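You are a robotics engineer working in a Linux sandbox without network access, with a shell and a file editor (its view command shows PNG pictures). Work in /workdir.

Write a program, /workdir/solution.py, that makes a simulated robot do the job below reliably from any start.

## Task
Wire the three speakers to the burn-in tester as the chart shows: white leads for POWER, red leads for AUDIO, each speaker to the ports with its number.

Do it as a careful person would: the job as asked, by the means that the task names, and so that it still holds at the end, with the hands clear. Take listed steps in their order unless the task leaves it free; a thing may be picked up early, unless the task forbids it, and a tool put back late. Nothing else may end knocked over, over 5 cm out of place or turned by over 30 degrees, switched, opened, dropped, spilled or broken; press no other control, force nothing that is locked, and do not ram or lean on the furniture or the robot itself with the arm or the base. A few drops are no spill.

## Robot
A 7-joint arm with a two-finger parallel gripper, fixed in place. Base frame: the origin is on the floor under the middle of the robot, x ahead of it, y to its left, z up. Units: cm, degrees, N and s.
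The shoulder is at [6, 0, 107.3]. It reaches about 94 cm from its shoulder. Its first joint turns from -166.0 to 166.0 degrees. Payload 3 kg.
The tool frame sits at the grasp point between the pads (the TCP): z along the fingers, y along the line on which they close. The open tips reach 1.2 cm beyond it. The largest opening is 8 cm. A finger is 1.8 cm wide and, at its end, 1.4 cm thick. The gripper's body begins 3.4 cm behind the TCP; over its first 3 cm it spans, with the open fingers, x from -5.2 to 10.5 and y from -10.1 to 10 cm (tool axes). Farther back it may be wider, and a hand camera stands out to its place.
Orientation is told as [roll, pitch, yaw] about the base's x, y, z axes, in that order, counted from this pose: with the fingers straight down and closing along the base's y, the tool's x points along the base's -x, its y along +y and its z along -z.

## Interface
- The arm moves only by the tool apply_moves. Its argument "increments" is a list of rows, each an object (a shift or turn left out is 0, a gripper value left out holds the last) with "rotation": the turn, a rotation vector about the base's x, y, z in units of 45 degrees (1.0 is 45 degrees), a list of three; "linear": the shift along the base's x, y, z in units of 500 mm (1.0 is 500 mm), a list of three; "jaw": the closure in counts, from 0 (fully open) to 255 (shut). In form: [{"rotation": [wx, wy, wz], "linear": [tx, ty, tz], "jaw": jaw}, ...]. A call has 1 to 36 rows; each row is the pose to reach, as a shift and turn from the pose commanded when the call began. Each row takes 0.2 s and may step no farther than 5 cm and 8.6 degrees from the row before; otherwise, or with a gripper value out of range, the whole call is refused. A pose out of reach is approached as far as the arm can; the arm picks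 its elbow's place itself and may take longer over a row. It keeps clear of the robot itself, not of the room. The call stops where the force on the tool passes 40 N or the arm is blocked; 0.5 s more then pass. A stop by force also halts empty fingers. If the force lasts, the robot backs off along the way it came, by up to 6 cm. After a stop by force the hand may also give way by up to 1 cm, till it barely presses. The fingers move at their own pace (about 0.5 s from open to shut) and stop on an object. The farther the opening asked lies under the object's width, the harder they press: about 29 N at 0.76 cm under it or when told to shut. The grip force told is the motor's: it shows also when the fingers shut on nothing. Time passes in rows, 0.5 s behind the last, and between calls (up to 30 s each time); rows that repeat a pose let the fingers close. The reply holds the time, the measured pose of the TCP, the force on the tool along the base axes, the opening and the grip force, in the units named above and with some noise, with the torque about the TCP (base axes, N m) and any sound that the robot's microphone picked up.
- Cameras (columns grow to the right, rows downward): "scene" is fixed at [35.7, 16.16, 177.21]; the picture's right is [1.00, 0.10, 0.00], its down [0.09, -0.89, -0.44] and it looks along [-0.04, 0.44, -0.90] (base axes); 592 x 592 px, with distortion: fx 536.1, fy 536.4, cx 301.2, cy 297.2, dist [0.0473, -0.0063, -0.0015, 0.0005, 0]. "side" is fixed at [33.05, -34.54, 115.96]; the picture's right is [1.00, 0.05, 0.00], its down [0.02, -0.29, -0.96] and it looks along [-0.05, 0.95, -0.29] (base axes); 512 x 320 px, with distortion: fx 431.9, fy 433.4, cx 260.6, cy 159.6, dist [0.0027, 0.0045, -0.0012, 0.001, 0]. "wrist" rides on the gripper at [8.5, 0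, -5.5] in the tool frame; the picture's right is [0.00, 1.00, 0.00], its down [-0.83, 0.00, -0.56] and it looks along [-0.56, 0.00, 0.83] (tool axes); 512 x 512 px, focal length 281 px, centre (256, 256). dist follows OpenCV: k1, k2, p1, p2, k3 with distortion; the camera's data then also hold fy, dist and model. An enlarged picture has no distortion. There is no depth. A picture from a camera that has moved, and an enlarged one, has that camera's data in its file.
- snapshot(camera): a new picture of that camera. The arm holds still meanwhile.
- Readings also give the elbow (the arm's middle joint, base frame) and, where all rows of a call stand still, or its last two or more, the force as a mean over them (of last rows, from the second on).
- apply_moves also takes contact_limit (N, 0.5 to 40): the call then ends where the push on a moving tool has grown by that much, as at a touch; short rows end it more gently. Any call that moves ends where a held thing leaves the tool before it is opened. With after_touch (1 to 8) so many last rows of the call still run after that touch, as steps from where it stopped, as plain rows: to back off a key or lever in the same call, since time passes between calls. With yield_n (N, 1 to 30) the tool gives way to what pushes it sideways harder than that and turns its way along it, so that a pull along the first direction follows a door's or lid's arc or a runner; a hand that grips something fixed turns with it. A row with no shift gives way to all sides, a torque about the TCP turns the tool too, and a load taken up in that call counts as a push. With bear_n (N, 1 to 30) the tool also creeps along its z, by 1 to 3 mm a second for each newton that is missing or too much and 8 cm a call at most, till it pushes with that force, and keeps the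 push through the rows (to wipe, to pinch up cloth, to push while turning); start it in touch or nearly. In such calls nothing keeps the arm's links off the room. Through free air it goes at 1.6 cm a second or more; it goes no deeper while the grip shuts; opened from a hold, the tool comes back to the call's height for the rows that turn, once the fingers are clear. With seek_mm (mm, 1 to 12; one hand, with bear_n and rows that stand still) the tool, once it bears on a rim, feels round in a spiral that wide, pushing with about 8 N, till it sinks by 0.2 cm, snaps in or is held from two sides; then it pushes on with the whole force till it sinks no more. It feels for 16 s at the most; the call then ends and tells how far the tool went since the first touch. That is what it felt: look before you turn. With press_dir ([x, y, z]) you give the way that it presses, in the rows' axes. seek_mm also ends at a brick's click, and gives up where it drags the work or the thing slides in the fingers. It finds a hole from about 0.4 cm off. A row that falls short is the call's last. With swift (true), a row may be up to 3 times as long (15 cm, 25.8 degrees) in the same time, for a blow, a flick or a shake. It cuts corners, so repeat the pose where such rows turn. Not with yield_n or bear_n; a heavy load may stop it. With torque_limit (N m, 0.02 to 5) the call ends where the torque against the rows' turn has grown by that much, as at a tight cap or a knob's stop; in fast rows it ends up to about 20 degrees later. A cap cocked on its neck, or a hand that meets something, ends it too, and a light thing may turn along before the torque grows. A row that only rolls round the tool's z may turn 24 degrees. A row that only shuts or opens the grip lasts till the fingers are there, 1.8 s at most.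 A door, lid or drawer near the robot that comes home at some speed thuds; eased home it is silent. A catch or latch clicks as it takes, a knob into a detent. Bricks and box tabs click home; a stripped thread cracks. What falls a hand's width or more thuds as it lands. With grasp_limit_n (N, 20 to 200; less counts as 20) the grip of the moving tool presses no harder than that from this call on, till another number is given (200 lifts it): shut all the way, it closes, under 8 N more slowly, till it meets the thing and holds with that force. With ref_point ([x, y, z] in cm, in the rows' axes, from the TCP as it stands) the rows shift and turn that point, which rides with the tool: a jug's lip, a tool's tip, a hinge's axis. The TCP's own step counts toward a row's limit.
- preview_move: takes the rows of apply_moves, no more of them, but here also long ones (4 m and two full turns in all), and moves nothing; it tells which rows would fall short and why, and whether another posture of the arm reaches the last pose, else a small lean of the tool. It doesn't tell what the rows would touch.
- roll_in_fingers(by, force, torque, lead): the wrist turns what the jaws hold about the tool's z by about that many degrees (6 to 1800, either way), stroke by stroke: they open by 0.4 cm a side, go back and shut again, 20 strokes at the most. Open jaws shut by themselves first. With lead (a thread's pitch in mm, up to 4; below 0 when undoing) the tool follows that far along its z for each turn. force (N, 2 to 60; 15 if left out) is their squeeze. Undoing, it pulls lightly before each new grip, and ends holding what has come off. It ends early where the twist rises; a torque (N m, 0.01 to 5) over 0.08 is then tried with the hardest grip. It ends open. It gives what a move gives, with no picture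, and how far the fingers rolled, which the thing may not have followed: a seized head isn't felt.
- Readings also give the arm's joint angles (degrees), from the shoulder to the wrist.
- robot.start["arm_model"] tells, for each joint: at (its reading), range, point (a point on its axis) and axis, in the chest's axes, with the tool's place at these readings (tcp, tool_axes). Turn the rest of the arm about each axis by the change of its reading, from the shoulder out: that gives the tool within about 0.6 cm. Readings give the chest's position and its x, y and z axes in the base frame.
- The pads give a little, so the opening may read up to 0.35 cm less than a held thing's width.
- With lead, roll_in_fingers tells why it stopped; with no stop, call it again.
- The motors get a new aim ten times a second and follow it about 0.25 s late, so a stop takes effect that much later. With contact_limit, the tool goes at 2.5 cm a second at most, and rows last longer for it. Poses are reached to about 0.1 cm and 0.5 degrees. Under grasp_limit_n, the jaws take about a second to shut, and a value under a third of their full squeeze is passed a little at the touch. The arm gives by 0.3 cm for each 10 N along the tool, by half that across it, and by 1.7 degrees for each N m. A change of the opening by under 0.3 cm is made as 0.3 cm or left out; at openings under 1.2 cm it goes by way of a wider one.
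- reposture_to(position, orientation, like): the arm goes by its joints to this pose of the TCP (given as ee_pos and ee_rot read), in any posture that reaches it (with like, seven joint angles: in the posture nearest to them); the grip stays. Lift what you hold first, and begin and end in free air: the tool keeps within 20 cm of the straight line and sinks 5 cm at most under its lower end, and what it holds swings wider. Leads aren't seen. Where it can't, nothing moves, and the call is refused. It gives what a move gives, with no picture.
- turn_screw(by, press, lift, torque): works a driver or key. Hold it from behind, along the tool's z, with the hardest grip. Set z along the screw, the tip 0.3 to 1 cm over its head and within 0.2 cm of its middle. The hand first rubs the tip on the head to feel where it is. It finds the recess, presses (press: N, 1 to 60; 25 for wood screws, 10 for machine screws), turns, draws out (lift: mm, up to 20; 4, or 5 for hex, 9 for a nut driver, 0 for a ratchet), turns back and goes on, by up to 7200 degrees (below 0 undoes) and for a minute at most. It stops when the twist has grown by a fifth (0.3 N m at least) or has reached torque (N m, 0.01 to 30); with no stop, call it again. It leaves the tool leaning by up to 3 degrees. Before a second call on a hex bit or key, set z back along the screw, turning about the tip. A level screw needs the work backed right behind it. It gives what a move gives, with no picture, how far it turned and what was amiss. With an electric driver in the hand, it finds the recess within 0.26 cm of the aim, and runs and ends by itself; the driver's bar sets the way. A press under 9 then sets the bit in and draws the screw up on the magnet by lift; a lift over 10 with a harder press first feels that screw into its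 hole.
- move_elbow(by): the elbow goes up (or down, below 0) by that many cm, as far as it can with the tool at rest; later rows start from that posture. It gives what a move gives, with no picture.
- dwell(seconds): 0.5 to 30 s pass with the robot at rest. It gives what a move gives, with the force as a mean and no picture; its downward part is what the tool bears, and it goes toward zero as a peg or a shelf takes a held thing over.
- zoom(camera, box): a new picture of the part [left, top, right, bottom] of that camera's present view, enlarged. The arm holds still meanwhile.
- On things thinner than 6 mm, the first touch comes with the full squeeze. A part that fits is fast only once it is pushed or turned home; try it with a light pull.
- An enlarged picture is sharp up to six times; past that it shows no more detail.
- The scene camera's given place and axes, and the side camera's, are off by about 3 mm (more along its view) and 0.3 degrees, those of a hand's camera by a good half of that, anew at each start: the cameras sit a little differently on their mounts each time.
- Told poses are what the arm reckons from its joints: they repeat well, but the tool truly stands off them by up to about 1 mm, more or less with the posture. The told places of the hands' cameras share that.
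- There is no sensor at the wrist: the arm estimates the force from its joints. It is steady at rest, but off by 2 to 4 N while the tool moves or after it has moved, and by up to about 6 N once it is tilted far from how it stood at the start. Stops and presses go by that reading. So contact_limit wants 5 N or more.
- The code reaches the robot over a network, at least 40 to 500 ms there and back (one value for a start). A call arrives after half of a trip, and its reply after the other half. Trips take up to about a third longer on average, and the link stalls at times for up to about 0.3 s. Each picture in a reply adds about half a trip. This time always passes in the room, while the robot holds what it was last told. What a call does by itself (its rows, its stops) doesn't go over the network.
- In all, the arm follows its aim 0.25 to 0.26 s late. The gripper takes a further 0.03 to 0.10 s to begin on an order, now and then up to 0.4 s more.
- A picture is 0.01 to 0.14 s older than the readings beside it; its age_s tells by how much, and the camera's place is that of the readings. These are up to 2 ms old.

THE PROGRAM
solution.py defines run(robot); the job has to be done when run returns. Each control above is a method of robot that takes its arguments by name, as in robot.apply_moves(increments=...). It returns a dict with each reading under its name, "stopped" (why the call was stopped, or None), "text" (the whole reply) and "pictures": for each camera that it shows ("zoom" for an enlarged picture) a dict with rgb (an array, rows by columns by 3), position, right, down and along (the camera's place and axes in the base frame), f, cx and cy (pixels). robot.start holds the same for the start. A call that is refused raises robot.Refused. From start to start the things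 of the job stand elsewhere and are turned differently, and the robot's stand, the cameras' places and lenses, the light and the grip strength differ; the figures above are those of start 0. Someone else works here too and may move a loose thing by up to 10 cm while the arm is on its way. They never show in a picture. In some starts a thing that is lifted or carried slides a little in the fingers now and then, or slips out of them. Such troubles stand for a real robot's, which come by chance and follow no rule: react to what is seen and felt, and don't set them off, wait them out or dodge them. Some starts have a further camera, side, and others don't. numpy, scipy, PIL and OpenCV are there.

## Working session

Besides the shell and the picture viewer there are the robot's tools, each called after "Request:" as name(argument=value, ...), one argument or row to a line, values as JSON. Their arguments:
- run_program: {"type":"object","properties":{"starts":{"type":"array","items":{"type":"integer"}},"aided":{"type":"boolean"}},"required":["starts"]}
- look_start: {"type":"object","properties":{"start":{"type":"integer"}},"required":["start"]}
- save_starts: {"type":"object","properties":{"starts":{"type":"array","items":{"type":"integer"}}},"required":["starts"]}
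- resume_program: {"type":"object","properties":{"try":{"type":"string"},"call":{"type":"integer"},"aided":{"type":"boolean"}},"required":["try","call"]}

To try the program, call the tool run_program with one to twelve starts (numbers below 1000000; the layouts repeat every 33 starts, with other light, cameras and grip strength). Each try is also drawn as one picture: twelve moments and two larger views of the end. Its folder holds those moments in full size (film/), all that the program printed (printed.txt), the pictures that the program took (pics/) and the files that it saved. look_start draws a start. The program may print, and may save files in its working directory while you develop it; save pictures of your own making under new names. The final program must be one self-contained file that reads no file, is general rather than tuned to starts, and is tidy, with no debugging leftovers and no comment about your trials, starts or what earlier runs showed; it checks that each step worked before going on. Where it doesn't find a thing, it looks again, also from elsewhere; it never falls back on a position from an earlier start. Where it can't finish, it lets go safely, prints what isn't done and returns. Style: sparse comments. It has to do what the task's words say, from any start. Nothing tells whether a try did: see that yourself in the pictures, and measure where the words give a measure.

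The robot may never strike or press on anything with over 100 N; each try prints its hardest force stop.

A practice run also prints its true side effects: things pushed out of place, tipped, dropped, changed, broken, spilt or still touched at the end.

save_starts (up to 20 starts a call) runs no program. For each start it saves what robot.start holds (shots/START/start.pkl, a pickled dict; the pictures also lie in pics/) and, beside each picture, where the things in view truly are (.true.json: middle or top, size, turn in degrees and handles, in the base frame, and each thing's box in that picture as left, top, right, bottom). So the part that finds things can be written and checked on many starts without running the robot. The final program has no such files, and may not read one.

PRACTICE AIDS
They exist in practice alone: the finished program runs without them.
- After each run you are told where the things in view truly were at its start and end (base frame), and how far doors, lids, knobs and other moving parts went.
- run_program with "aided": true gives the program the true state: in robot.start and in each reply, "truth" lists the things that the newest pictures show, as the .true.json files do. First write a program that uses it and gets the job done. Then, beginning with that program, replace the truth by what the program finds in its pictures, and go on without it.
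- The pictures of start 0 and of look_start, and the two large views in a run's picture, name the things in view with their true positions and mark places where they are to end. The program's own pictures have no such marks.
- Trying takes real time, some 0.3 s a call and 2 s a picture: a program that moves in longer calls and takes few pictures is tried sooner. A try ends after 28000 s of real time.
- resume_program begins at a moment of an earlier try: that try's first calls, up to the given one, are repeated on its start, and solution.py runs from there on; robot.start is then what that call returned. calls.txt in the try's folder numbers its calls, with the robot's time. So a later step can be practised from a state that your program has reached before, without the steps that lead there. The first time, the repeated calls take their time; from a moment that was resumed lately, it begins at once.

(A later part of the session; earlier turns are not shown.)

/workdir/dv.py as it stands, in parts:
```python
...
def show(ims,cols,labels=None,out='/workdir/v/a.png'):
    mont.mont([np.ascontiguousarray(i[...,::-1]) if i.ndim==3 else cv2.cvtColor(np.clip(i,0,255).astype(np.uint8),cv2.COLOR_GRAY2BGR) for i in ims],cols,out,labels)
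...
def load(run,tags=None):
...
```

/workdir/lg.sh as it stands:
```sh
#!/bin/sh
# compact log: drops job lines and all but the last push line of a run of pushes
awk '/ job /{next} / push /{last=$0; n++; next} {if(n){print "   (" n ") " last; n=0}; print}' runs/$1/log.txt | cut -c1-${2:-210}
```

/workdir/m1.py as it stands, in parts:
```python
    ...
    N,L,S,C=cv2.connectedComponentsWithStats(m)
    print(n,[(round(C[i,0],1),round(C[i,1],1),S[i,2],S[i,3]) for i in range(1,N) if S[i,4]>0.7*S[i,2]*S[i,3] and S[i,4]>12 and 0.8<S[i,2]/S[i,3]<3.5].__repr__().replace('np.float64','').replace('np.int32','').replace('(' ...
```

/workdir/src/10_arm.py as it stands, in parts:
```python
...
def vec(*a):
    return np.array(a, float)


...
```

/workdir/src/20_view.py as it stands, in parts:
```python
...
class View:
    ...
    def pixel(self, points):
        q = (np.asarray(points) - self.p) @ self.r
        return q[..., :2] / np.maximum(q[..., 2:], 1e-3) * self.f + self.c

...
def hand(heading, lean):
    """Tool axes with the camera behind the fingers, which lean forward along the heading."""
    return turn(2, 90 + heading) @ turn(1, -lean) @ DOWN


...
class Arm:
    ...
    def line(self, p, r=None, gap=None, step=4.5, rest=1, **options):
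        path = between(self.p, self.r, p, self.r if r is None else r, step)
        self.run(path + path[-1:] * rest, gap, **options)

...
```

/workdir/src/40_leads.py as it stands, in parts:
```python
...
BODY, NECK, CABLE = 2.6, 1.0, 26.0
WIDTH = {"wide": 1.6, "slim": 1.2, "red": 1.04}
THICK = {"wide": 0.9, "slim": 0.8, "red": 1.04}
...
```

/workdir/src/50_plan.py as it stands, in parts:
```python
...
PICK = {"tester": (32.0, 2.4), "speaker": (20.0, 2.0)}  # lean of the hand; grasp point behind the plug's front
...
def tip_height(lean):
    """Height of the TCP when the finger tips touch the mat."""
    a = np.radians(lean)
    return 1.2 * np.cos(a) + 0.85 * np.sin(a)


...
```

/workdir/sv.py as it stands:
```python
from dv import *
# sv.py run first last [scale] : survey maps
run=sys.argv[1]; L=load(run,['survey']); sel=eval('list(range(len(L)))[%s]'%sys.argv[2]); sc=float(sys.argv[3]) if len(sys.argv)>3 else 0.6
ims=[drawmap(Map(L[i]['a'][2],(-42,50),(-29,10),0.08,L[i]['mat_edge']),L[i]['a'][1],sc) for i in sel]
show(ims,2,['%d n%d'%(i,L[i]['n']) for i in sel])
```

Request:
run_program(
  starts=[0,3,6,14,27,7],
  aided=true,
)

```text
start 0: the program ran to its end; ended at 676 s after 564 calls; force stops 0; side effects: none; picture: runs/014_start0/film.png
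truly, at the start (base frame, cm): white power lead middle [31.3, 61.5, 74.2]; wide white plug middle [19.3, 70.8, 74.4], turned 53.0 degrees; slim white plug middle [43.2, 52.3, 74.4], turned -128.0 degrees; red audio lead middle [40.1, 48.9, 74.6]; red plug middle [38.4, 64.1, 74.6], turned -169.0 degrees; red plug middle [43.1, 33.7, 74.5], turned 12.0 degrees; white power lead middle [18.5, 58.0, 74.2]; wide white plug middle [9.8, 70.4, 74.4], turned 35.0 degrees; slim white plug middle [27.1, 45.7, 74.4], turned -145.0 degrees; red audio lead middle [44.5, 53.6, 74.2]; red plug middle [35.0, 65.8, 74.5], turned 38.0 degrees; red plug middle [53.9, 41.5, 74.5], turned -142.0 degrees; white power lead middle [29.4, 69.0, 74.2]; wide white plug middle [19.6, 80.5, 74.4], turned 40.0 degrees; slim white plug middle [39.0, 57.5, 74.4], turned -140.0 degrees; red audio lead middle [43.8, 43.2, 74.4]
truly, at the end (base frame, cm): white power lead middle [40.5, 54.0, 78.7]; wide white plug middle [39.1, 64.4, 77.0], turned -44.0 degrees; slim white plug middle [48.3, 54.9, 83.8], turned -44.0 degrees; red audio lead middle [39.0, 53.9, 79.6]; red plug middle [43.3, 60.4, 83.8], turned 134.0 degrees; red plug middle [48.0, 55.8, 77.0], turned 137.0 degrees; white power lead middle [29.7, 56.0, 75.0]; wide white plug middle [35.8, 67.6, 77.0], turned -44.0 degrees; slim white plug middle [28.5, 55.1, 74.7], turned -54.0 degrees; red audio lead middle [34.2, 59.5, 78.6]; red plug middle [35.4, 68.3, 83.8], turned -45.0 degrees; red plug middle [44.6, 58.9, 77.0], turned -46.0 degrees; white power lead middle [26.7, 65.3, 79.1]; wide white plug middle [32.6, 70.8, 77.0], turned -44.0 degrees; slim white plug middle [32.4, 70.8, 83.8], turned -46.0 degrees; red audio lead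 middle [45.3, 46.4, 79.6]
{'tester': {0, 1, 2, 3, 4, 5}, 'speaker': {0, 2, 3, 4, 5}}

start 3: the program ran to its end; ended at 960 s after 566 calls; force stops 0; side effects: none; picture: runs/014_start3/film.png
truly, at the start (base frame, cm): white power lead middle [51.7, 37.9, 74.2]; wide white plug middle [51.6, 53.1, 74.4], turned 0.0 degrees; slim white plug middle [51.8, 22.9, 74.4], turned -180.0 degrees; red audio lead middle [55.5, -1.8, 74.2]; red plug middle [55.6, 13.6, 74.5], turned -1.0 degrees; red plug middle [55.3, -17.2, 74.5], turned 179.0 degrees; white power lead middle [68.7, 36.2, 74.4]; wide white plug middle [65.4, 50.9, 74.4], turned 11.0 degrees; slim white plug middle [71.6, 21.4, 74.4], turned -171.0 degrees; red audio lead middle [59.8, 10.8, 74.2]; red plug middle [59.2, 26.2, 74.5], turned 2.0 degrees; red plug middle [60.2, -4.6, 74.5], turned -178.0 degrees; white power lead middle [70.0, 30.0, 74.2]; wide white plug middle [73.1, 44.8, 74.4], turned -12.0 degrees; slim white plug middle [67.0, 15.3, 74.4], turned 168.0 degrees; red audio lead middle [61.9, -2.2, 74.2]
truly, at the end (base frame, cm): white power lead middle [66.4, 22.1, 78.3]; wide white plug middle [73.1, 27.5, 77.0], turned -90.0 degrees; slim white plug middle [72.9, 20.9, 83.8], turned -90.0 degrees; red audio lead middle [65.7, 21.9, 79.9]; red plug middle [73.3, 15.1, 77.0], turned -90.0 degrees; red plug middle [73.3, 28.3, 83.8], turned -90.0 degrees; white power lead middle [60.5, 36.5, 75.0]; wide white plug middle [73.1, 32.1, 77.0], turned -90.0 degrees; slim white plug middle [57.0, 48.0, 74.6], turned -26.0 degrees; red audio lead middle [65.6, 15.8, 79.8]; red plug middle [73.3, 10.5, 77.0], turned -90.0 degrees; red plug middle [73.3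, 17.1, 83.8], turned -90.0 degrees; white power lead middle [66.1, 16.2, 78.5]; wide white plug middle [73.1, 22.9, 77.0], turned -89.0 degrees; slim white plug middle [73.0, 9.7, 83.8], turned -90.0 degrees; red audio lead middle [64.8, 5.4, 79.5]
{'tester': {0, 1, 2, 3, 4, 5}, 'speaker': {1, 2, 3, 4, 5}}

start 6: the program ran to its end; ended at 565 s after 390 calls; force stops 1, the hardest at 40 N; side effects: none; picture: runs/014_start6/film.png
truly, at the start (base frame, cm): white power lead middle [41.6, 23.3, 74.2]; wide white plug middle [41.6, 38.4, 74.4], turned 0.0 degrees; slim white plug middle [41.7, 8.2, 74.4], turned -180.0 degrees; red audio lead middle [49.0, -19.1, 74.2]; red plug middle [46.1, -3.9, 74.5], turned 11.0 degrees; red plug middle [51.8, -34.2, 74.5], turned -169.0 degrees; white power lead middle [55.4, 18.2, 74.4]; wide white plug middle [46.0, 29.8, 74.5], turned 47.0 degrees; slim white plug middle [62.0, 4.8, 74.4], turned -160.0 degrees; red audio lead middle [58.5, -4.4, 74.4]; red plug middle [62.7, 10.2, 74.6], turned -26.0 degrees; red plug middle [57.8, -19.7, 74.5], turned -176.0 degrees; white power lead middle [55.0, 26.9, 74.2]; wide white plug middle [58.0, 41.8, 74.4], turned -11.0 degrees; slim white plug middle [52.4, 12.2, 74.4], turned 171.0 degrees; red audio lead middle [53.1, -11.4, 74.2]
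truly, at the end (base frame, cm): white power lead middle [53.4, 27.3, 75.3]; wide white plug middle [63.1, 17.6, 77.0], turned -94.0 degrees; slim white plug middle [47.2, 40.8, 74.5], turned 27.0 degrees; red audio lead middle [51.2, -5.9, 75.0]; red plug middle [63.4, 0.5, 77.0], turned -90.0 degrees; red plug middle [46.9, -19.1, 74.5], turned -174.0 degrees; white power lead middle [52.2, 29.1, 74.8]; wide white plug middle [63.1, 22.1, 77.0], turned -91.0 degrees; slim white plug middle [48.6, 42.6, 74.4], turned 1.0 degrees; red audio lead middle [54.4, 23.3, 74.3]; red plug middle [49.9, 38.0, 74.5], turned 24.0 degrees; red plug middle [57.5, 8.3, 74.5], turned -170.0 degrees; white power lead middle [43.3, -20.5, 74.3]; wide white plug middle [46.6, -34.6, 74.5], turned -147.0 degrees; slim white plug middle [45.8, -6.0, 74.4], turned -18.0 degrees; red audio lead middle [52.2, -11.1, 74.9]
{'tester': {0, 1, 4, 5}, 'speaker': set()}

start 14: the program ran to its end; ended at 551 s after 357 calls; force stops 1, the hardest at 40 N; side effects: none; picture: runs/014_start14/film.png
truly, at the start (base frame, cm): white power lead middle [65.0, 35.8, 74.2]; wide white plug middle [62.7, 50.8, 74.4], turned 9.0 degrees; slim white plug middle [66.9, 20.9, 74.4], turned -173.0 degrees; red audio lead middle [53.2, 6.3, 74.2]; red plug middle [54.1, 21.7, 74.5], turned -3.0 degrees; red plug middle [52.3, -9.0, 74.5], turned 177.0 degrees; white power lead middle [50.9, 33.9, 74.2]; wide white plug middle [50.8, 49.1, 74.4], turned 0.0 degrees; slim white plug middle [50.9, 18.9, 74.4], turned -180.0 degrees; red audio lead middle [58.6, 1.9, 74.2]; red plug middle [58.1, 17.3, 74.5], turned 2.0 degrees; red plug middle [59.1, -13.5, 74.5], turned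 -178.0 degrees; white power lead middle [65.8, 42.3, 74.2]; wide white plug middle [62.6, 57.1, 74.4], turned 13.0 degrees; slim white plug middle [68.8, 27.6, 74.4], turned -168.0 degrees; red audio lead middle [60.6, 11.9, 74.2]
truly, at the end (base frame, cm): white power lead middle [56.3, 44.1, 74.4]; wide white plug middle [51.9, 58.5, 74.4], turned 9.0 degrees; slim white plug middle [61.9, 30.2, 74.4], turned -162.0 degrees; red audio lead middle [60.2, 14.6, 74.9]; red plug middle [73.4, 20.1, 77.0], turned -90.0 degrees; red plug middle [52.9, 2.3, 74.5], turned 171.0 degrees; white power lead middle [57.3, 32.6, 74.5]; wide white plug middle [59.2, 47.5, 74.5], turned -1.0 degrees; slim white plug middle [53.3, 18.1, 74.4], turned 162.0 degrees; red audio lead middle [61.0, 9.1, 74.9]; red plug middle [73.3, 15.6, 76.9], turned -91.0 degrees; red plug middle [56.8, -4.0, 74.5], turned -169.0 degrees; white power lead middle [57.6, 42.9, 74.3]; wide white plug middle [56.7, 57.6, 74.4], turned -14.0 degrees; slim white plug middle [63.7, 29.5, 74.5], turned -148.0 degrees; red audio lead middle [61.2, 5.5, 74.9]
{'tester': {3, 4, 5}, 'speaker': set()}

start 27: the program ran to its end; ended at 616 s after 372 calls; force stops 0; side effects: none; picture: runs/014_start27/film.png
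truly, at the start (base frame, cm): white power lead middle [65.5, 33.0, 74.2]; wide white plug middle [63.4, 48.0, 74.4], turned 8.0 degrees; slim white plug middle [67.6, 18.1, 74.4], turned -172.0 degrees; red audio lead middle [54.6, 5.7, 74.2]; red plug middle [54.5, 21.1, 74.5], turned 1.0 degrees; red plug middle [54.8, -9.7, 74.5], turned -179.0 degrees; white power lead middle [50.9, 32.9, 74.2]; wide white plug middle [50.6, 48.1, 74.4], turned 1.0 degrees; slim white plug middle [51.1, 17.9, 74.4], turned -179.0 degrees; red audio lead middle [58.2, 6.6, 74.2]; red plug middle [57.6, 21.9, 74.5], turned 2.0 degrees; red plug middle [58.7, -8.8, 74.5], turned -178.0 degrees; white power lead middle [66.4, 44.5, 74.2]; wide white plug middle [66.0, 59.6, 74.4], turned 2.0 degrees; slim white plug middle [66.8, 29.4, 74.4], turned -178.0 degrees; red audio lead middle [62.5, 9.9, 74.2]
truly, at the end (base frame, cm): white power lead middle [55.8, 42.4, 74.4]; wide white plug middle [58.5, 56.8, 74.4], turned -28.0 degrees; slim white plug middle [59.1, 28.2, 74.5], turned -154.0 degrees; red audio lead middle [60.1, 14.7, 74.9]; red plug middle [73.3, 20.1, 76.9], turned -90.0 degrees; red plug middle [52.9, 2.5, 74.5], turned 172.0 degrees; white power lead middle [50.7, 33.4, 74.2]; wide white plug middle [50.0, 48.5, 74.4], turned 1.0 degrees; slim white plug middle [51.1, 18.3, 74.4], turned 180.0 degrees; red audio lead middle [61.2, 8.8, 74.9]; red plug middle [73.3, 15.5, 76.9], turned -91.0 degrees; red plug middle [57.0, -4.5, 74.5], turned -174.0 degrees; white power lead middle [56.1, 37.0, 74.2]; wide white plug middle [53.7, 50.6, 74.4], turned -18.0 degrees; slim white plug middle [66.1, 26.5, 74.4], turned -127.0 degrees; red audio lead middle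 [62.1, 4.5, 74.9]
{'tester': {3, 4, 5}, 'speaker': set()}

start 7: the program ran to its end; ended at 507 s after 345 calls; force stops 0; side effects: none; picture: runs/014_start7/film.png
truly, at the start (base frame, cm): white power lead middle [64.8, 28.3, 74.5]; wide white plug middle [56.3, 39.4, 74.4], turned 56.0 degrees; slim white plug middle [65.5, 14.1, 74.4], turned 170.0 degrees; red audio lead middle [53.4, 5.7, 74.2]; red plug middle [53.2, 21.1, 74.5], turned 1.0 degrees; red plug middle [53.5, -9.7, 74.5], turned -179.0 degrees; white power lead middle [68.8, 41.5, 74.4]; wide white plug middle [66.5, 56.4, 74.4], turned 8.0 degrees; slim white plug middle [70.5, 26.6, 74.4], turned -177.0 degrees; red audio lead middle [59.5, 13.2, 74.2]; red plug middle [59.1, 28.6, 74.5], turned 1.0 degrees; red plug middle [59.7, -2.2, 74.5], turned -179.0 degrees; white power lead middle [68.9, 43.3, 74.2]; wide white plug middle [72.2, 58.1, 74.4], turned -11.0 degrees; slim white plug middle [65.6, 28.6, 74.4], turned 171.0 degrees; red audio lead middle [62.0, 1.7, 74.2]
truly, at the end (base frame, cm): white power lead middle [54.9, 40.5, 74.2]; wide white plug middle [55.4, 55.0, 74.4], turned -21.0 degrees; slim white plug middle [60.5, 26.9, 74.4], turned -149.0 degrees; red audio lead middle [61.6, 8.5, 74.9]; red plug middle [73.4, 15.5, 77.0], turned -90.0 degrees; red plug middle [57.3, -5.1, 74.5], turned -179.0 degrees; white power lead middle [57.8, 38.2, 74.5]; wide white plug middle [56.4, 51.5, 74.4], turned -28.0 degrees; slim white plug middle [67.6, 27.8, 74.5], turned -130.0 degrees; red audio lead middle [62.1, 3.9, 74.9]; red plug middle [73.3, 10.9, 77.0], turned -90.0 degrees; red plug middle [60.5, -9.5, 74.5], turned -162.0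 degrees; white power lead middle [68.2, 43.5, 74.2]; wide white plug middle [72.2, 58.0, 74.4], turned -11.0 degrees; slim white plug middle [61.4, 30.3, 74.4], turned 145.0 degrees; red audio lead middle [60.1, 14.7, 74.9]
{'tester': {3, 4, 5}, 'speaker': set()}
```

```bash
cd /workdir; for s in 0 3; do echo == $s; ./lg.sh 014_start$s 150 | grep -v -e ' held ' -e ' close ' -e ' survey ' -e ' hole ' -e 'gripped' | sed 's/np.float64//g; s/array//g'; done;  python3 sv.py 014_start3 0:20:2 0.55
```

```text
== 0
0 t12 calibrated [ 0.05  0.01 -0.21] 3.17 [ 0.29 -0.01  0.11] 0.01 0.34
13 t34 hang 0 [-35.06  -6.04  36.08] [('wide', ([-22.37, -10.83,   0.29]), 90), ('slim', ([ 7.53, -6.83,  0.29]), 90), ('red', ([-4.3 ,
   (8) 23 t48 push [-0.03  0.85  0.05] [ 0.03 -8.91  0.3 ] 1.50 True None
24 t49 pushed wide tester 0 home
36 t75 hang 5 [34.99 -5.99 36.05] [('wide', ([-22.37, -10.83,   0.29]), 90), ('slim', ([ 7.53, -6.83,  0.29]), 90), ('red', ([-4.23, -2
   (17) 55 t98 push [-0.03  2.02  0.01] [  2.03 -14.84   2.2 ] 0.90 True None
56 t99 pushed red tester 5 home
84 t145 shift {'cost': (1.483859294023326), 'at': ([-25.56, -18.48]), 'heading': (87.90680631851052), 'lean': 0, 'gap': 1.799
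95 t184 hang 1 [-30.02 -10.56  36.02] [('wide', ([-22.37, -10.83,   0.29]), 90), ('slim', ([ 7.53, -6.83,  0.29]), 90), ('red', ([-4.23
   (10) 107 t200 push [-0.04  0.96 -0.03] [  3.23 -12.36   1.8 ] 1.50 True None
108 t201 pushed wide tester 1 home
115 t208 shift {'cost': (1.4172203197641), 'at': ([-22.62, -10.89]), 'heading': (95.48945960482558), 'lean': 0, 'gap': 3.0, '
125 t248 hang 2 [-22.98 -14.48  35.99] [('wide', ([-22.93, -13.37,  34.99]), 93), ('slim', ([-21.97, -24.19,   9.49]), 8), ('red', ([-4
   (9) 136 t264 push [-0.07  0.9   0.01] [ 0.31 -8.06  2.7 ] 1.50 True None
137 t265 pushed wide tester 2 home
141 t271 shift {'cost': (2.5525), 'at': ([ 19.25, -19.4 ]), 'heading': (-104.54220396539378), 'lean': 0, 'gap': 2.44, 'goal':
150 t310 hang 4 [ 30.01 -10.47  36.03] [('wide', ([-3.95, -1.36,  2.89]), 91), ('slim', ([-19.49, -23.97,   0.29]), 90), ('red', ([ 28.
   (16) 168 t332 push [-0.04  1.9  -0.04] [  0.26 -12.09   0.4 ] 0.90 True None
169 t333 pushed red tester 4 home
173 t340 shift {'cost': (3.066168585606153), 'at': ([22.44, -6.88]), 'heading': (-96.00723542683235), 'lean': 0, 'gap': 2.44,
180 t377 hang 3 [ 22.95 -14.57  36.04] [('wide', ([-3.95, -1.36,  2.89]), 91), ('slim', ([-19.49, -23.97,   0.29]), 90), ('red', ([ 28.
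   (18) 200 t402 push [-0.03  1.87 -0.06] [ -0.55 -23.41   4.7 ] 0.90 False None
201 t407 regrip 0.45
   (5) 206 t412 push [-0.07  9.23 -0.05] [  0.92 -18.95   2.1 ] 0.45 True None
207 t413 pushed red tester 3 home
   (14) 232 t452 push [-0.05  1.58 -0.05] [ -3.91 -14.16   2.  ] 0.90 True None
233 t453 pushed red speaker 5 home
   (14) 257 t494 push [-0.06  1.54 -0.05] [  0.84 -17.6    0.4 ] 0.90 True None
258 t495 pushed red speaker 4 home
   (6) 273 t526 push [-0.05  0.55 -0.01] [ 1.31 -9.61 -0.6 ] 1.15 True None
274 t527 pushed slim speaker 0 home
   (7) 289 t561 push [-0.07  0.59  0.01] [  0.54 -12.37   2.7 ] 1.15 True None
290 t562 pushed slim speaker 2 home
   (4) 301 t591 push [ 0.    0.13 -0.01] [ -0.1  -11.74  -1.  ] 1.15 False None
302 t592 pushed slim speaker 1 blocked
303 t593 trouble the plug did not snap in None
   (12) 322 t637 push [-0.05  1.45 -0.05] [ 0.45 -8.2   1.4 ] 0.86 True None
323 t638 pushed red speaker 3 home
326 t644 shift {'cost': (0.2800000000000001), 'at': ([ -3.33, -12.64]), 'heading': (-12.413252221765674), 'lean': 0, 'gap': 2
== 3
0 t18 calibrated [-0.   -0.07 -0.02] 4.72 [ 0.55 -0.04  0.05] -0.10 0.25
13 t49 hang 0 [-35.01  -6.08  36.02] [('wide', ([-34.04, -23.07,   0.35]), 90), ('slim', ([ -3.84, -22.74,   0.35]), 90), ('red', ([  5
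   (5) 20 t67 push [ 0.01  0.19 -0.06] [  0.95 -10.3   -0.6 ] 1.50 False None
21 t69 pushed wide tester 0 blocked
22 t71 trouble the plug did not snap in None
35 t105 hang 5 [35.   -6.   35.99] [('wide', ([-34.04, -23.07,   0.35]), 90), ('slim', ([ -3.84, -22.74,   0.35]), 90), ('red', ([  5.4
   (13) 50 t136 push [-0.05  1.53 -0.01] [-0.27 -6.8   0.3 ] 0.86 True None
51 t137 pushed red tester 5 home
62 t170 hang 4 [ 30.07 -10.48  36.03] [('wide', ([-34.04, -23.07,   0.35]), 90), ('slim', ([ -3.84, -22.74,   0.35]), 90), ('red', ([  
   (15) 79 t203 push [-0.07  1.48 -0.02] [  0.18 -17.9    1.6 ] 0.87 True None
80 t205 pushed red tester 4 home
89 t236 hang 0 [-34.98  -5.99  36.01] [('wide', ([-34.04, -23.07,   0.35]), 90), ('slim', ([ -3.84, -22.74,   0.35]), 90), ('red', ([  
   (11) 102 t263 push [-0.03  0.96 -0.02] [  3.26 -13.79   1.8 ] 1.50 True None
103 t265 pushed wide tester 0 home
111 t298 hang 3 [ 22.96 -14.43  35.98] [('wide', ([-34.04, -23.07,   0.35]), 90), ('slim', ([ -3.84, -22.74,   0.35]), 90), ('red', ([ 
   (14) 127 t330 push [-0.02  1.47 -0.01] [  0.68 -17.     0.2 ] 0.84 True None
128 t331 pushed red tester 3 home
134 t363 hang 1 [-29.99 -10.53  36.01] [('wide', ([-30.  ,  -9.55,  35.05]), 92), ('slim', ([-33.16, -18.37,   9.35]), 9), ('red', ([ 3
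   (9) 145 t388 push [-0.03  0.76  0.  ] [  2.07 -15.99   1.7 ] 1.50 True None
146 t389 pushed wide tester 1 home
149 t397 shift {'cost': (4.4823528927357374), 'at': ([-21.34,  -2.46]), 'heading': (84.48018773976457), 'lean': 0, 'gap': 1.7
155 t448 hang 2 [-22.96 -14.42  36.09] [('wide', ([-8.53, -1.46,  2.95]), 91), ('slim', ([-25.96, -18.53,   0.35]), 90), ('red', ([ 3.8
   (9) 166 t473 push [0.04 0.85 0.  ] [  1.25 -11.59   2.3 ] 1.50 True None
167 t474 pushed wide tester 2 home
   (14) 192 t532 push [ 0.01  1.51 -0.06] [ -1.82 -17.61   2.1 ] 0.87 True None
193 t534 pushed red speaker 5 home
   (4) 207 t576 push [-0.02  0.16 -0.05] [  2.25 -10.39  -0.6 ] 1.18 False None
208 t578 pushed slim speaker 0 blocked
209 t580 trouble the plug did not snap in None
   (6) 223 t633 push [-0.04  0.48 -0.05] [-1.16 -8.41 -1.3 ] 1.16 True None
224 t635 pushed slim speaker 1 home
   (12) 243 t689 push [ 0.01  1.43 -0.08] [ 0.54 -8.2  -3.4 ] 0.86 True None
244 t691 pushed red speaker 4 home
   (13) 263 t748 push [-0.01  1.45 -0.04] [  0.85 -11.3    1.1 ] 0.87 True None
264 t749 pushed red speaker 3 home
266 t757 shift {'cost': (2.13), 'at': ([-21.14, -19.16]), 'heading': (111.50879635520789), 'lean': 0, 'gap': 3.73636363636363
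   (7) 287 t850 push [-0.    0.63 -0.08] [ 1.34 -9.09 -0.6 ] 1.16 True None
288 t851 pushed slim speaker 2 home
296 t885 shift {'cost': (1.24), 'at': ([-18.11, -19.29]), 'heading': (-81.72172619484263), 'lean': 0, 'gap': 1.79999999999999
```

View /workdir/v/a.png

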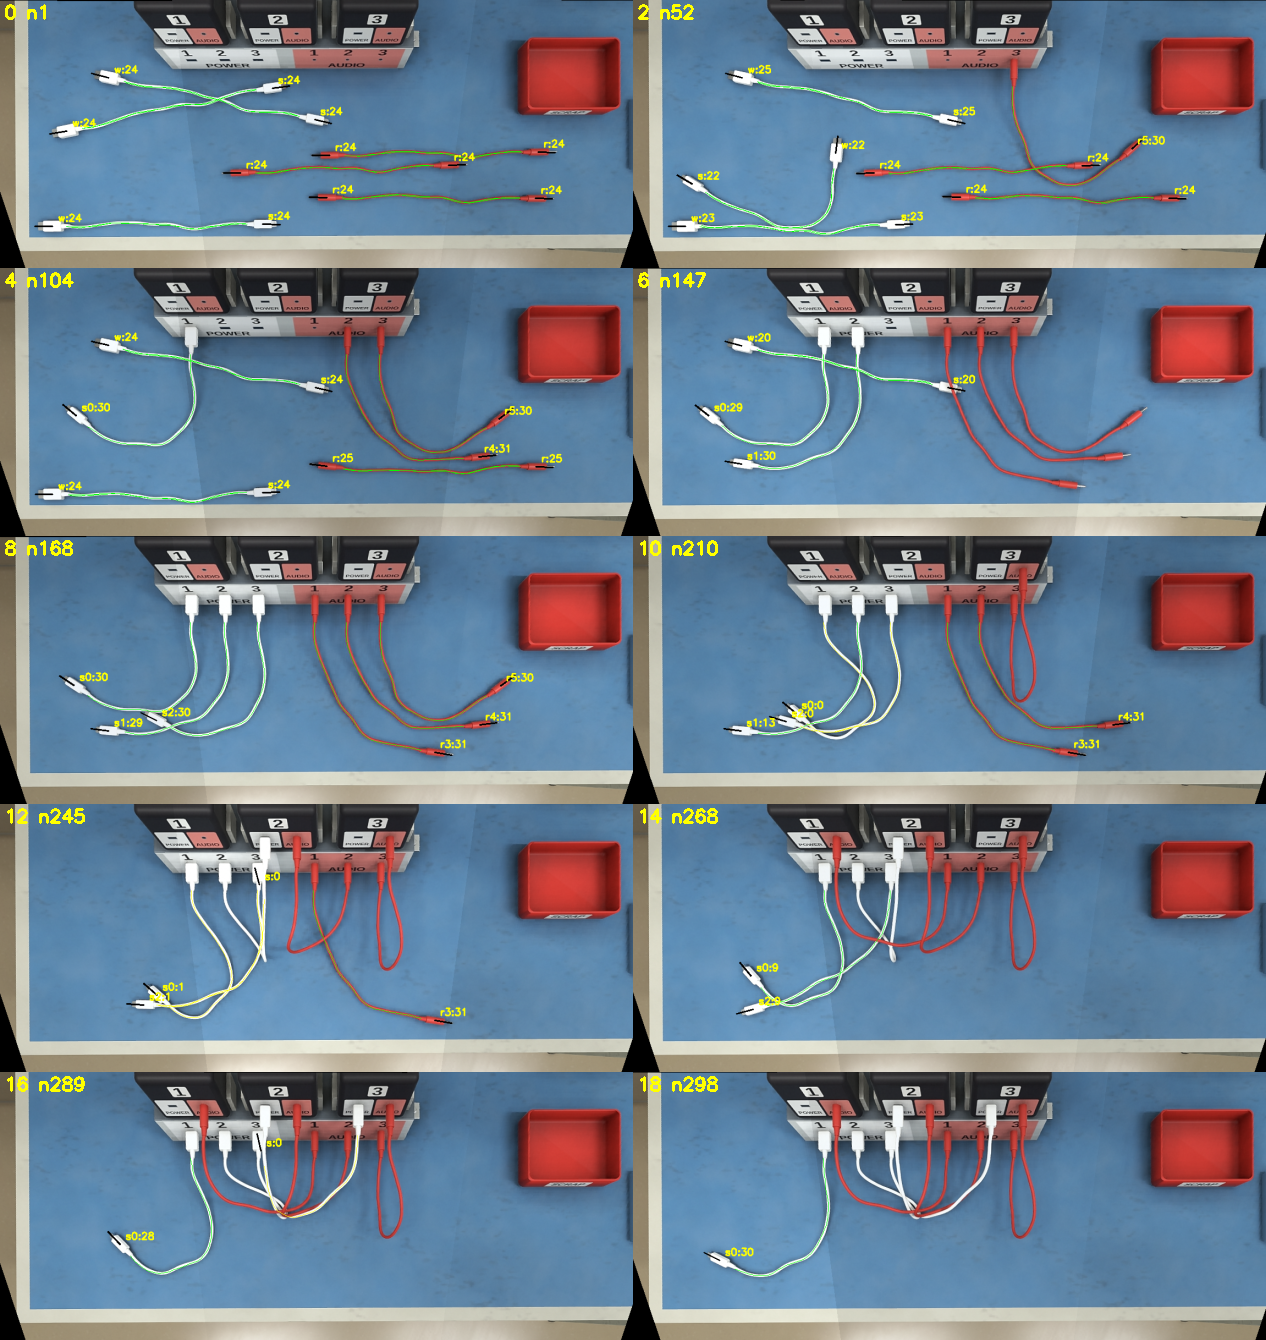

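```bash
cd /workdir && cat > lg.sh <<'E'
#!/bin/sh
awk '/ job /{if(!J)next} / (held|close|hole|hang) /{next} / push /{last=$0; n++; next} {if(n){print "   (" n ") " last; n=0}; print}' J=$J runs/$1/log.txt | sed 's/np.float64//g; s/array//g; s/\(\.[0-9][0-9]\)[0-9]*/\1/g; s/  */ /g; s/\[ /[/g; s/ \]/]/g; s/, .posture.*//' | tr -d "'()" | cut -c1-${2:-170}
E
J=1 ./lg.sh 014_start14 | sed -n '1,200p' | awk 'NR>34' | grep -v survey | head -50; echo; ./lg.sh 014_start6 | grep -v survey | head -70
```

```text
89 t163 job wide [-33.34 -11.9] 100 0 0.00 103.40
90 t163 job wide [-25.29 -23.71] 89 0 0.00 126.50
91 t163 job wide [-27.08 -11.78] 97 0 0.76 inf
92 t163 shift {cost: 4.18, at: [-33.34, -11.9], heading: 99.53, lean: 15, gap: 3.0, goal: [-33.34, -15.9], swing: -25.0
93 t177 gripped cable [-33.32 -11.96 1.36] 1.52
95 t185 job wide [-33.75 -16.15] 85 0 0.00 103.10
96 t185 job wide [-25.36 -23.68] 89 0 0.00 126.40
97 t185 job wide [-26.76 -12.74] 104 0 0.00 103.20
98 t185 shift {cost: 1.60, at: [-26.76, -12.74], heading: 103.65, lean: 0, gap: 3.0, goal: [-29.5 , -20.26], swing: 0.0
99 t200 gripped cable [-26.81 -12.73 1.17] 1.52
101 t208 job wide [-29.54 -20.2] 109 0 0.00 102.80
102 t208 job wide [-33.75 -16.17] 87 0 0.00 103.10
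103 t208 job wide [-25.28 -23.72] 89 0 0.00 126.50
104 t208 shift {cost: 0.99, at: [-29.54, -20.2], heading: 109.98, lean: 0, gap: 3.0, goal: [-25.61, -19.5], swing: 0.0
105 t223 gripped cable [-29.53 -20.18 1.17] 1.52
107 t232 job wide [-25.83 -19.49] 116 0 0.00 103.00
108 t232 job wide [-33.74 -16.18] 87 0 0.00 103.10
109 t232 job wide [-25.26 -23.72] 89 0 0.00 126.50
110 t232 shift {cost: 1.04, at: [-25.83, -19.49], heading: 113.23, lean: 0, gap: 3.0, goal: [-29.76, -20.18], swing: -25.0
111 t246 gripped cable [-25.82 -19.54 1.16] 1.52
113 t254 job wide [-30.18 -20.46] 103 0 0.00 102.90
114 t254 job wide [-33.75 -16.19] 87 0 0.00 103.10
115 t254 job wide [-25.31 -23.72] 89 0 0.00 126.50
116 t254 shift {cost: 2.66, at: [-33.75, -16.19], heading: 86.66, lean: 15, gap: 3.0, goal: [-29.82, -15.5], swing: 0.0
117 t270 gripped cable [-33.75 -16.24 1.36] 1.52
119 t278 job wide [-29.87 -15.59] 82 0 0.00 103.00
120 t278 job wide [-29.79 -20.44] 101 0 0.00 102.90
121 t278 job wide [-25.27 -23.73] 89 0 0.00 126.50
122 t278 shift {cost: 1.97, at: [-24.93, -16.21], heading: 92.44, lean: 0, gap: 1.79, goal: [-20.99, -15.52], swing: -25.0
123 t292 gripped cable [-24.85 -16.27 1.17] 0.26
125 t299 job wide [-25.63 -13.41] 62 0 0.00 101.90
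126 t299 job wide [-25.23 -23.68] 88 0 0.00 126.40
127 t299 job wide [-28.03 -20.45] 91 0 0.16 inf
128 t299 shift {cost: 1.22, at: [-21.21, -15.72], heading: -109.51, lean: 0, gap: 1.79, goal: [-17.27, -16.42], swing: 0.0
129 t316 gripped cable [-21.13 -15.71 1.18] 0.26
131 t326 job wide [-26.23 -20.64] 87 0 1.18 inf
132 t326 job wide [-25.32 -23.72] 89 0 0.31 inf
133 t326 job wide [-22.06 -14.59] 63 0 0.00 127.50
134 t326 shift {cost: 1.1, at: [-18.56, -16.51], heading: -116.19, lean: 0, gap: 1.79, goal: [-22.5, -17.2], swing: 0.0
135 t344 gripped cable [-18.62 -16.51 1.19] 0.26
137 t354 job wide [-27.09 -20.87] 87 0 1.17 inf
138 t354 job wide [-26.29 -15.6] 69 0 0.00 102.30
139 t354 job wide [-25.28 -23.66] 89 0 0.73 inf
140 t354 shift {cost: 2.05, at: [-21.11, -21.04], heading: 99.70, lean: 0, gap: 1.79, goal: [-25.05, -21.73], swing: -25.0
141 t368 gripped cable [-21.09 -21.1 1.16] 0.23
142 t371 trouble the arm did not get where it was sent stopped in row 7: the force on the tool passed its limit at 40 N the readings are from after the stop; the commande
144 t376 job wide [-31.4 -19.96] 73 0 0.00 102.10
145 t376 job wide [-26.4 -15.64] 70 0 0.00 102.30
146 t376 job wide [-25.27 -23.96] 89 0 0.67 inf
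147 t376 shift {cost: 4.35, at: [-26.4 , -15.64], heading: 67.66, lean: 15, gap: 3.0, goal: [-30.34, -14.95], swing: 0.0

0 t13 calibrated [-0.01 -0.05 -0.03] 4.04 [0.1 0.86 0.12] -0.09 0.28
12 t31 gripped wide [-20.03 -17.7 1.4] 1.52
 9 24 t53 push [0.03 0.86 -0.03] [1.11 -8.7 -2.3] 1.52 True None
25 t54 pushed wide tester 0 home
36 t76 gripped red [6.18 -13.19 1.43] 0.86
 14 53 t102 push [0.05 1.57 -0.01] [0.12 -14.2 0.2] 0.86 True None
54 t103 pushed red tester 5 home
63 t124 gripped wide [-31.92 -6.78 1.43] 1.52
 4 70 t139 push [-0.01 0.1 -0.01] [2.01 -10.5 -0.3] 1.50 False None
71 t140 pushed wide tester 1 blocked
72 t142 trouble the plug did not snap in None
81 t165 gripped red [14.13 -18.07 1.39] 0.86
 13 97 t190 push [0.01 1.53 -0.02] [-0.49 -10.7 1.1] 0.81 True None
98 t191 pushed red tester 4 home
105 t218 gripped wide [-28.29 -23.06 1.39] 1.52
 9 117 t238 push [0.09 0.83 0.02] [4.11 -11.3 2.5] 1.52 True None
118 t239 pushed wide tester 1 home
123 t245 shift {cost: 2.90, at: [-6.59, -16.86], heading: -19.15, lean: 0, gap: 1.79, goal: [-2.65, -17.55], swing: 0.0
124 t259 gripped cable [-6.61 -16.8 1.12] 0.26
129 t266 shift {cost: 2.36, at: [-0.76, -13.84], heading: -33.18, lean: 0, gap: 3.0, goal: [3.18, -13.14], swing: 0.0
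130 t282 gripped cable [-0.77 -13.87 1.1] 1.52
135 t288 shift {cost: 3.02, at: [-0.32, -16.32], heading: -49.05, lean: 0, gap: 1.79, goal: [3.62, -17.01], swing: 0.0
136 t305 gripped cable [-0.41 -16.36 1.11] 0.29
141 t312 shift {cost: 2.55, at: [7.76, -13.92], heading: -54.14, lean: 0, gap: 3.0, goal: [12.91, -20.05], swing: 0.0
142 t327 gripped cable [7.8 -13.93 1.14] 1.52
147 t334 shift {cost: 2.47, at: [12.92, -19.93], heading: -70.56, lean: 0, gap: 3.0, goal: [16.86, -20.63], swing: 0.0
148 t348 gripped cable [12.91 -19.95 1.12] 1.52
153 t355 shift {cost: 3.49, at: [16.77, -20.49], heading: -56.00, lean: 0, gap: 4.13, goal: [20.71, -21.18], swing: -25.0
154 t370 gripped cable [16.77 -20.52 1.13] 1.52
157 t377 shift {cost: 6.49, at: [15.31, -21.11], heading: -89.96, lean: 0, gap: 1.79, goal: [19.25, -21.8], swing: 0.0
158 t391 gripped cable [15.23 -21.1 1.13] 0.26
163 t398 shift {cost: 2.25, at: [24.35, -22.03], heading: -90.95, lean: 0, gap: 3.0, goal: [28.29, -21.34], swing: 0.0
164 t412 gripped cable [24.28 -22.05 1.12] 1.52
169 t419 shift {cost: 2.24, at: [28.53, -21.24], heading: -89.81, lean: 0, gap: 3.0, goal: [32.47, -20.55], swing: 0.0
170 t433 gripped cable [28.5 -21.28 1.14] 1.52
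175 t440 shift {cost: 2.54, at: [32.45, -20.43], heading: -88.59, lean: 0, gap: 3.0, goal: [36.39, -21.13], swing: 0.0
176 t454 gripped cable [32.46 -20.39 1.13] 1.52
181 t461 shift {cost: 2.74, at: [36.43, -21.06], heading: -86.61, lean: 0, gap: 3.0, goal: [40.37, -20.37], swing: 25.0
182 t475 gripped cable [36.36 -21.09 1.13] 1.52
187 t482 shift {cost: 4.40, at: [40.62, -20.33], heading: -64.98, lean: 15, gap: 3.0, goal: [44.56, -21.02], swing: -25.0
188 t496 gripped cable [40.63 -20.29 1.33] 1.52
193 t503 shift {cost: 4.88, at: [44.48, -20.93], heading: -86.40, lean: 15, gap: 3.0, goal: [40.54, -20.24], swing: 25.0
194 t517 gripped cable [44.44 -20.99 1.31] 1.52
199 t525 shift {cost: 7.18, at: [33.36, -23.2], heading: -82.00, lean: 0, gap: 1.79, goal: [36.82, -21.2], swing: 25.0
200 t538 gripped cable [33.35 -23.23 1.11] 0.26
205 t545 shift {cost: 7.52, at: [-9.73, -11.25], heading: -14.20, lean: 0, gap: 2.44, goal: [-28.44, -14.54], swing: -50.0
206 t559 gripped cable [-9.66 -11.29 1.53] 0.86
```

```bash
cd /workdir && python3 sv.py 014_start6 0:12 0.5
```

```text
(no output)
```

View /workdir/v/a.png

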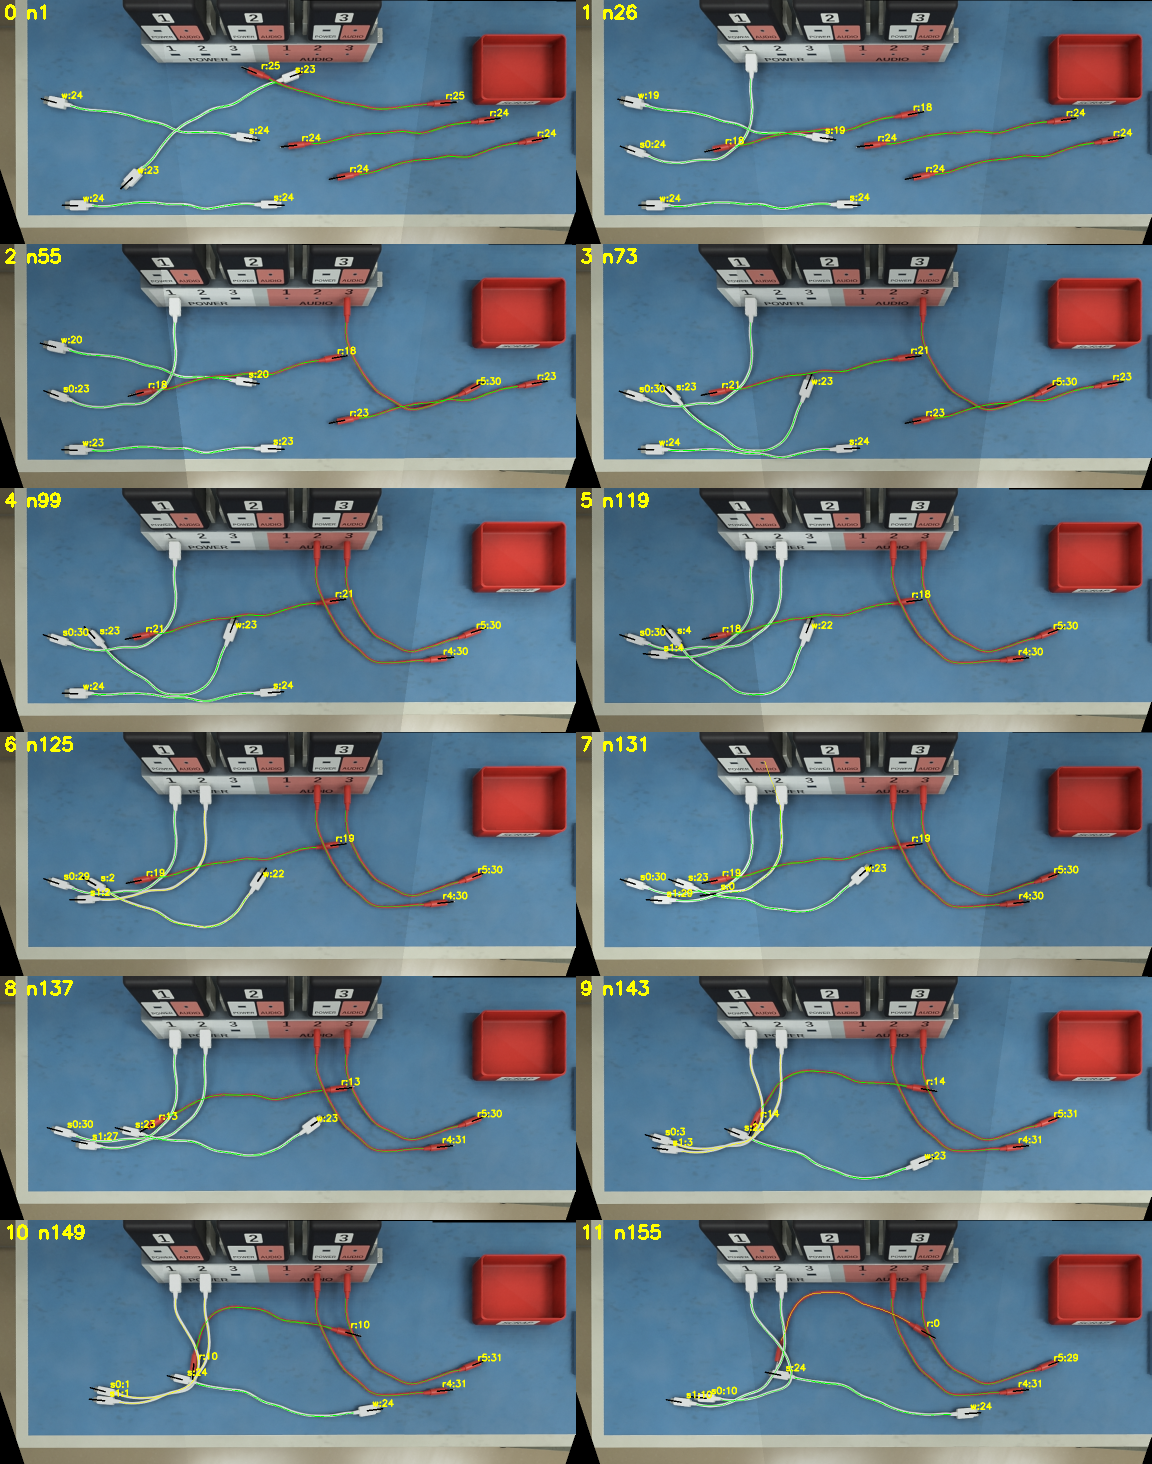

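```bash
cd /workdir && grep -E '^(12[0-3]|12[6-8]) ' runs/014_start6/log.txt | cut -c1-100; cat > t3.py <<'E'
from dv import *
ims=[];lab=[]
for s in (0,3,6):
    L=load('014_start%d'%s,['held','pushed','hole'])
    for e,h,f in zip(L[::3],L[1::3],L[2::3]):
        kind,side=e['a'][1:3]
        if kind=='red': continue
        v=e['a'][0]; t=min(e['truth'],key=lambda t:np.linalg.norm(t[1]-e['p']))
        lean,back=PICK[side]; OFF={'wide':1.35,'slim':1.475}[kind]
        nom=e['p']+e['r']@hand(0,lean).T@vec(0,back-OFF,THICK[kind]/2-tip_height(lean))
        print(s,e['n'],kind,f['a'][3],'truth-nominal',t[1]-nom if np.linalg.norm(t[1]-nom)<2 else None,round(t[2]),t[3],'hole',h['a'][1],'%.2f'%h['a'][2])
        im=v.rgb.copy()
        for y,z in ((back,THICK[kind]),(back-BODY,0),(back-BODY,THICK[kind])):
            P=[e['p']+e['r']@hand(0,lean).T@vec(x,y,z-tip_height(lean)) for x in (-WIDTH[kind]/2,WIDTH[kind]/2)]
            uv=v.pixel(P).astype(int); cv2.line(im,tuple(map(int,uv[0])),tuple(map(int,uv[1])),(0,255,0),1)
        ims.append(im[70:370,90:420]); lab.append('%d:%d %s'%(s,e['n'],f['a'][3]))
show(ims,5,lab)
E
python3 t3.py
```

```text
120 t245 job wide [ -5.14 -13.13] -21 2 0.08 inf
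121 t245 job red [10.91 -8.12] -83 3 1.26 inf
122 t245 job red [-19.36 -13.67] 101 3 1.75 inf
123 t245 shift {'cost': np.float64(2.901452052954226), 'at': array([ -6.59, -16.86]), 'heading': np.
126 t266 job wide [ -0.76 -13.84] -34 2 0.00 27.20
127 t266 job red [10.9  -8.12] -83 3 1.28 inf
128 t266 job red [-19.39 -13.66] 101 3 1.68 inf
0 14 wide home truth-nominal [ 0.04  0.03 -0.08] 1 92 hole [0. 0. 0.] 0.95
0 96 wide home truth-nominal [-0.01 -0.03 -0.1 ] 0 92 hole [ 0.02  0.   -0.02] 0.96
0 126 wide home truth-nominal [ 0.05 -0.   -0.05] 0 92 hole [ 0.02  0.   -0.02] 0.95
0 266 slim home truth-nominal [ 0.03  0.01 -0.1 ] 0 90 hole [0.02 0.   0.02] 0.98
0 281 slim home truth-nominal [ 0.07  0.   -0.01] 0 89 hole [0.02 0.   0.  ] 0.97
0 296 slim blocked truth-nominal [ 0.06 -0.02 -0.03] 0 90 hole [0.04 0.   0.  ] 0.98
3 14 wide blocked truth-nominal [-0.13  0.02  0.05] 1 92 hole [0.02 0.   0.02] 0.96
3 90 wide home truth-nominal [-0.05 -0.13  0.12] 0 86 hole [0.02 0.   0.02] 0.95
3 135 wide home truth-nominal [-0.07 -0.08  0.01] 1 92 hole [0.02 0.   0.02] 0.96
3 156 wide home truth-nominal [-0.1  -0.12  0.01] 1 91 hole [0.02 0.   0.02] 0.97
3 202 slim blocked truth-nominal [-0.1  -0.13  0.07] 1 90 hole [0.02 0.   0.02] 0.98
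3 216 slim home truth-nominal [-0.09  0.05  0.01] 0 90 hole [0.04 0.   0.02] 0.98
3 279 slim home truth-nominal [-0.01 -0.    0.07] 1 90 hole [0.   0.   0.04] 0.98
6 14 wide home truth-nominal [-0.06  0.03 -0.  ] 2 89 hole [-0.06  0.    0.06] 0.96
6 65 wide blocked truth-nominal [ 0.02 -0.08 -0.05] 0 96 hole [-0.08  0.    0.04] 0.95
6 107 wide home truth-nominal [ 0.03  0.1  -0.03] 0 91 hole [-0.12  0.    0.06] 0.96
```

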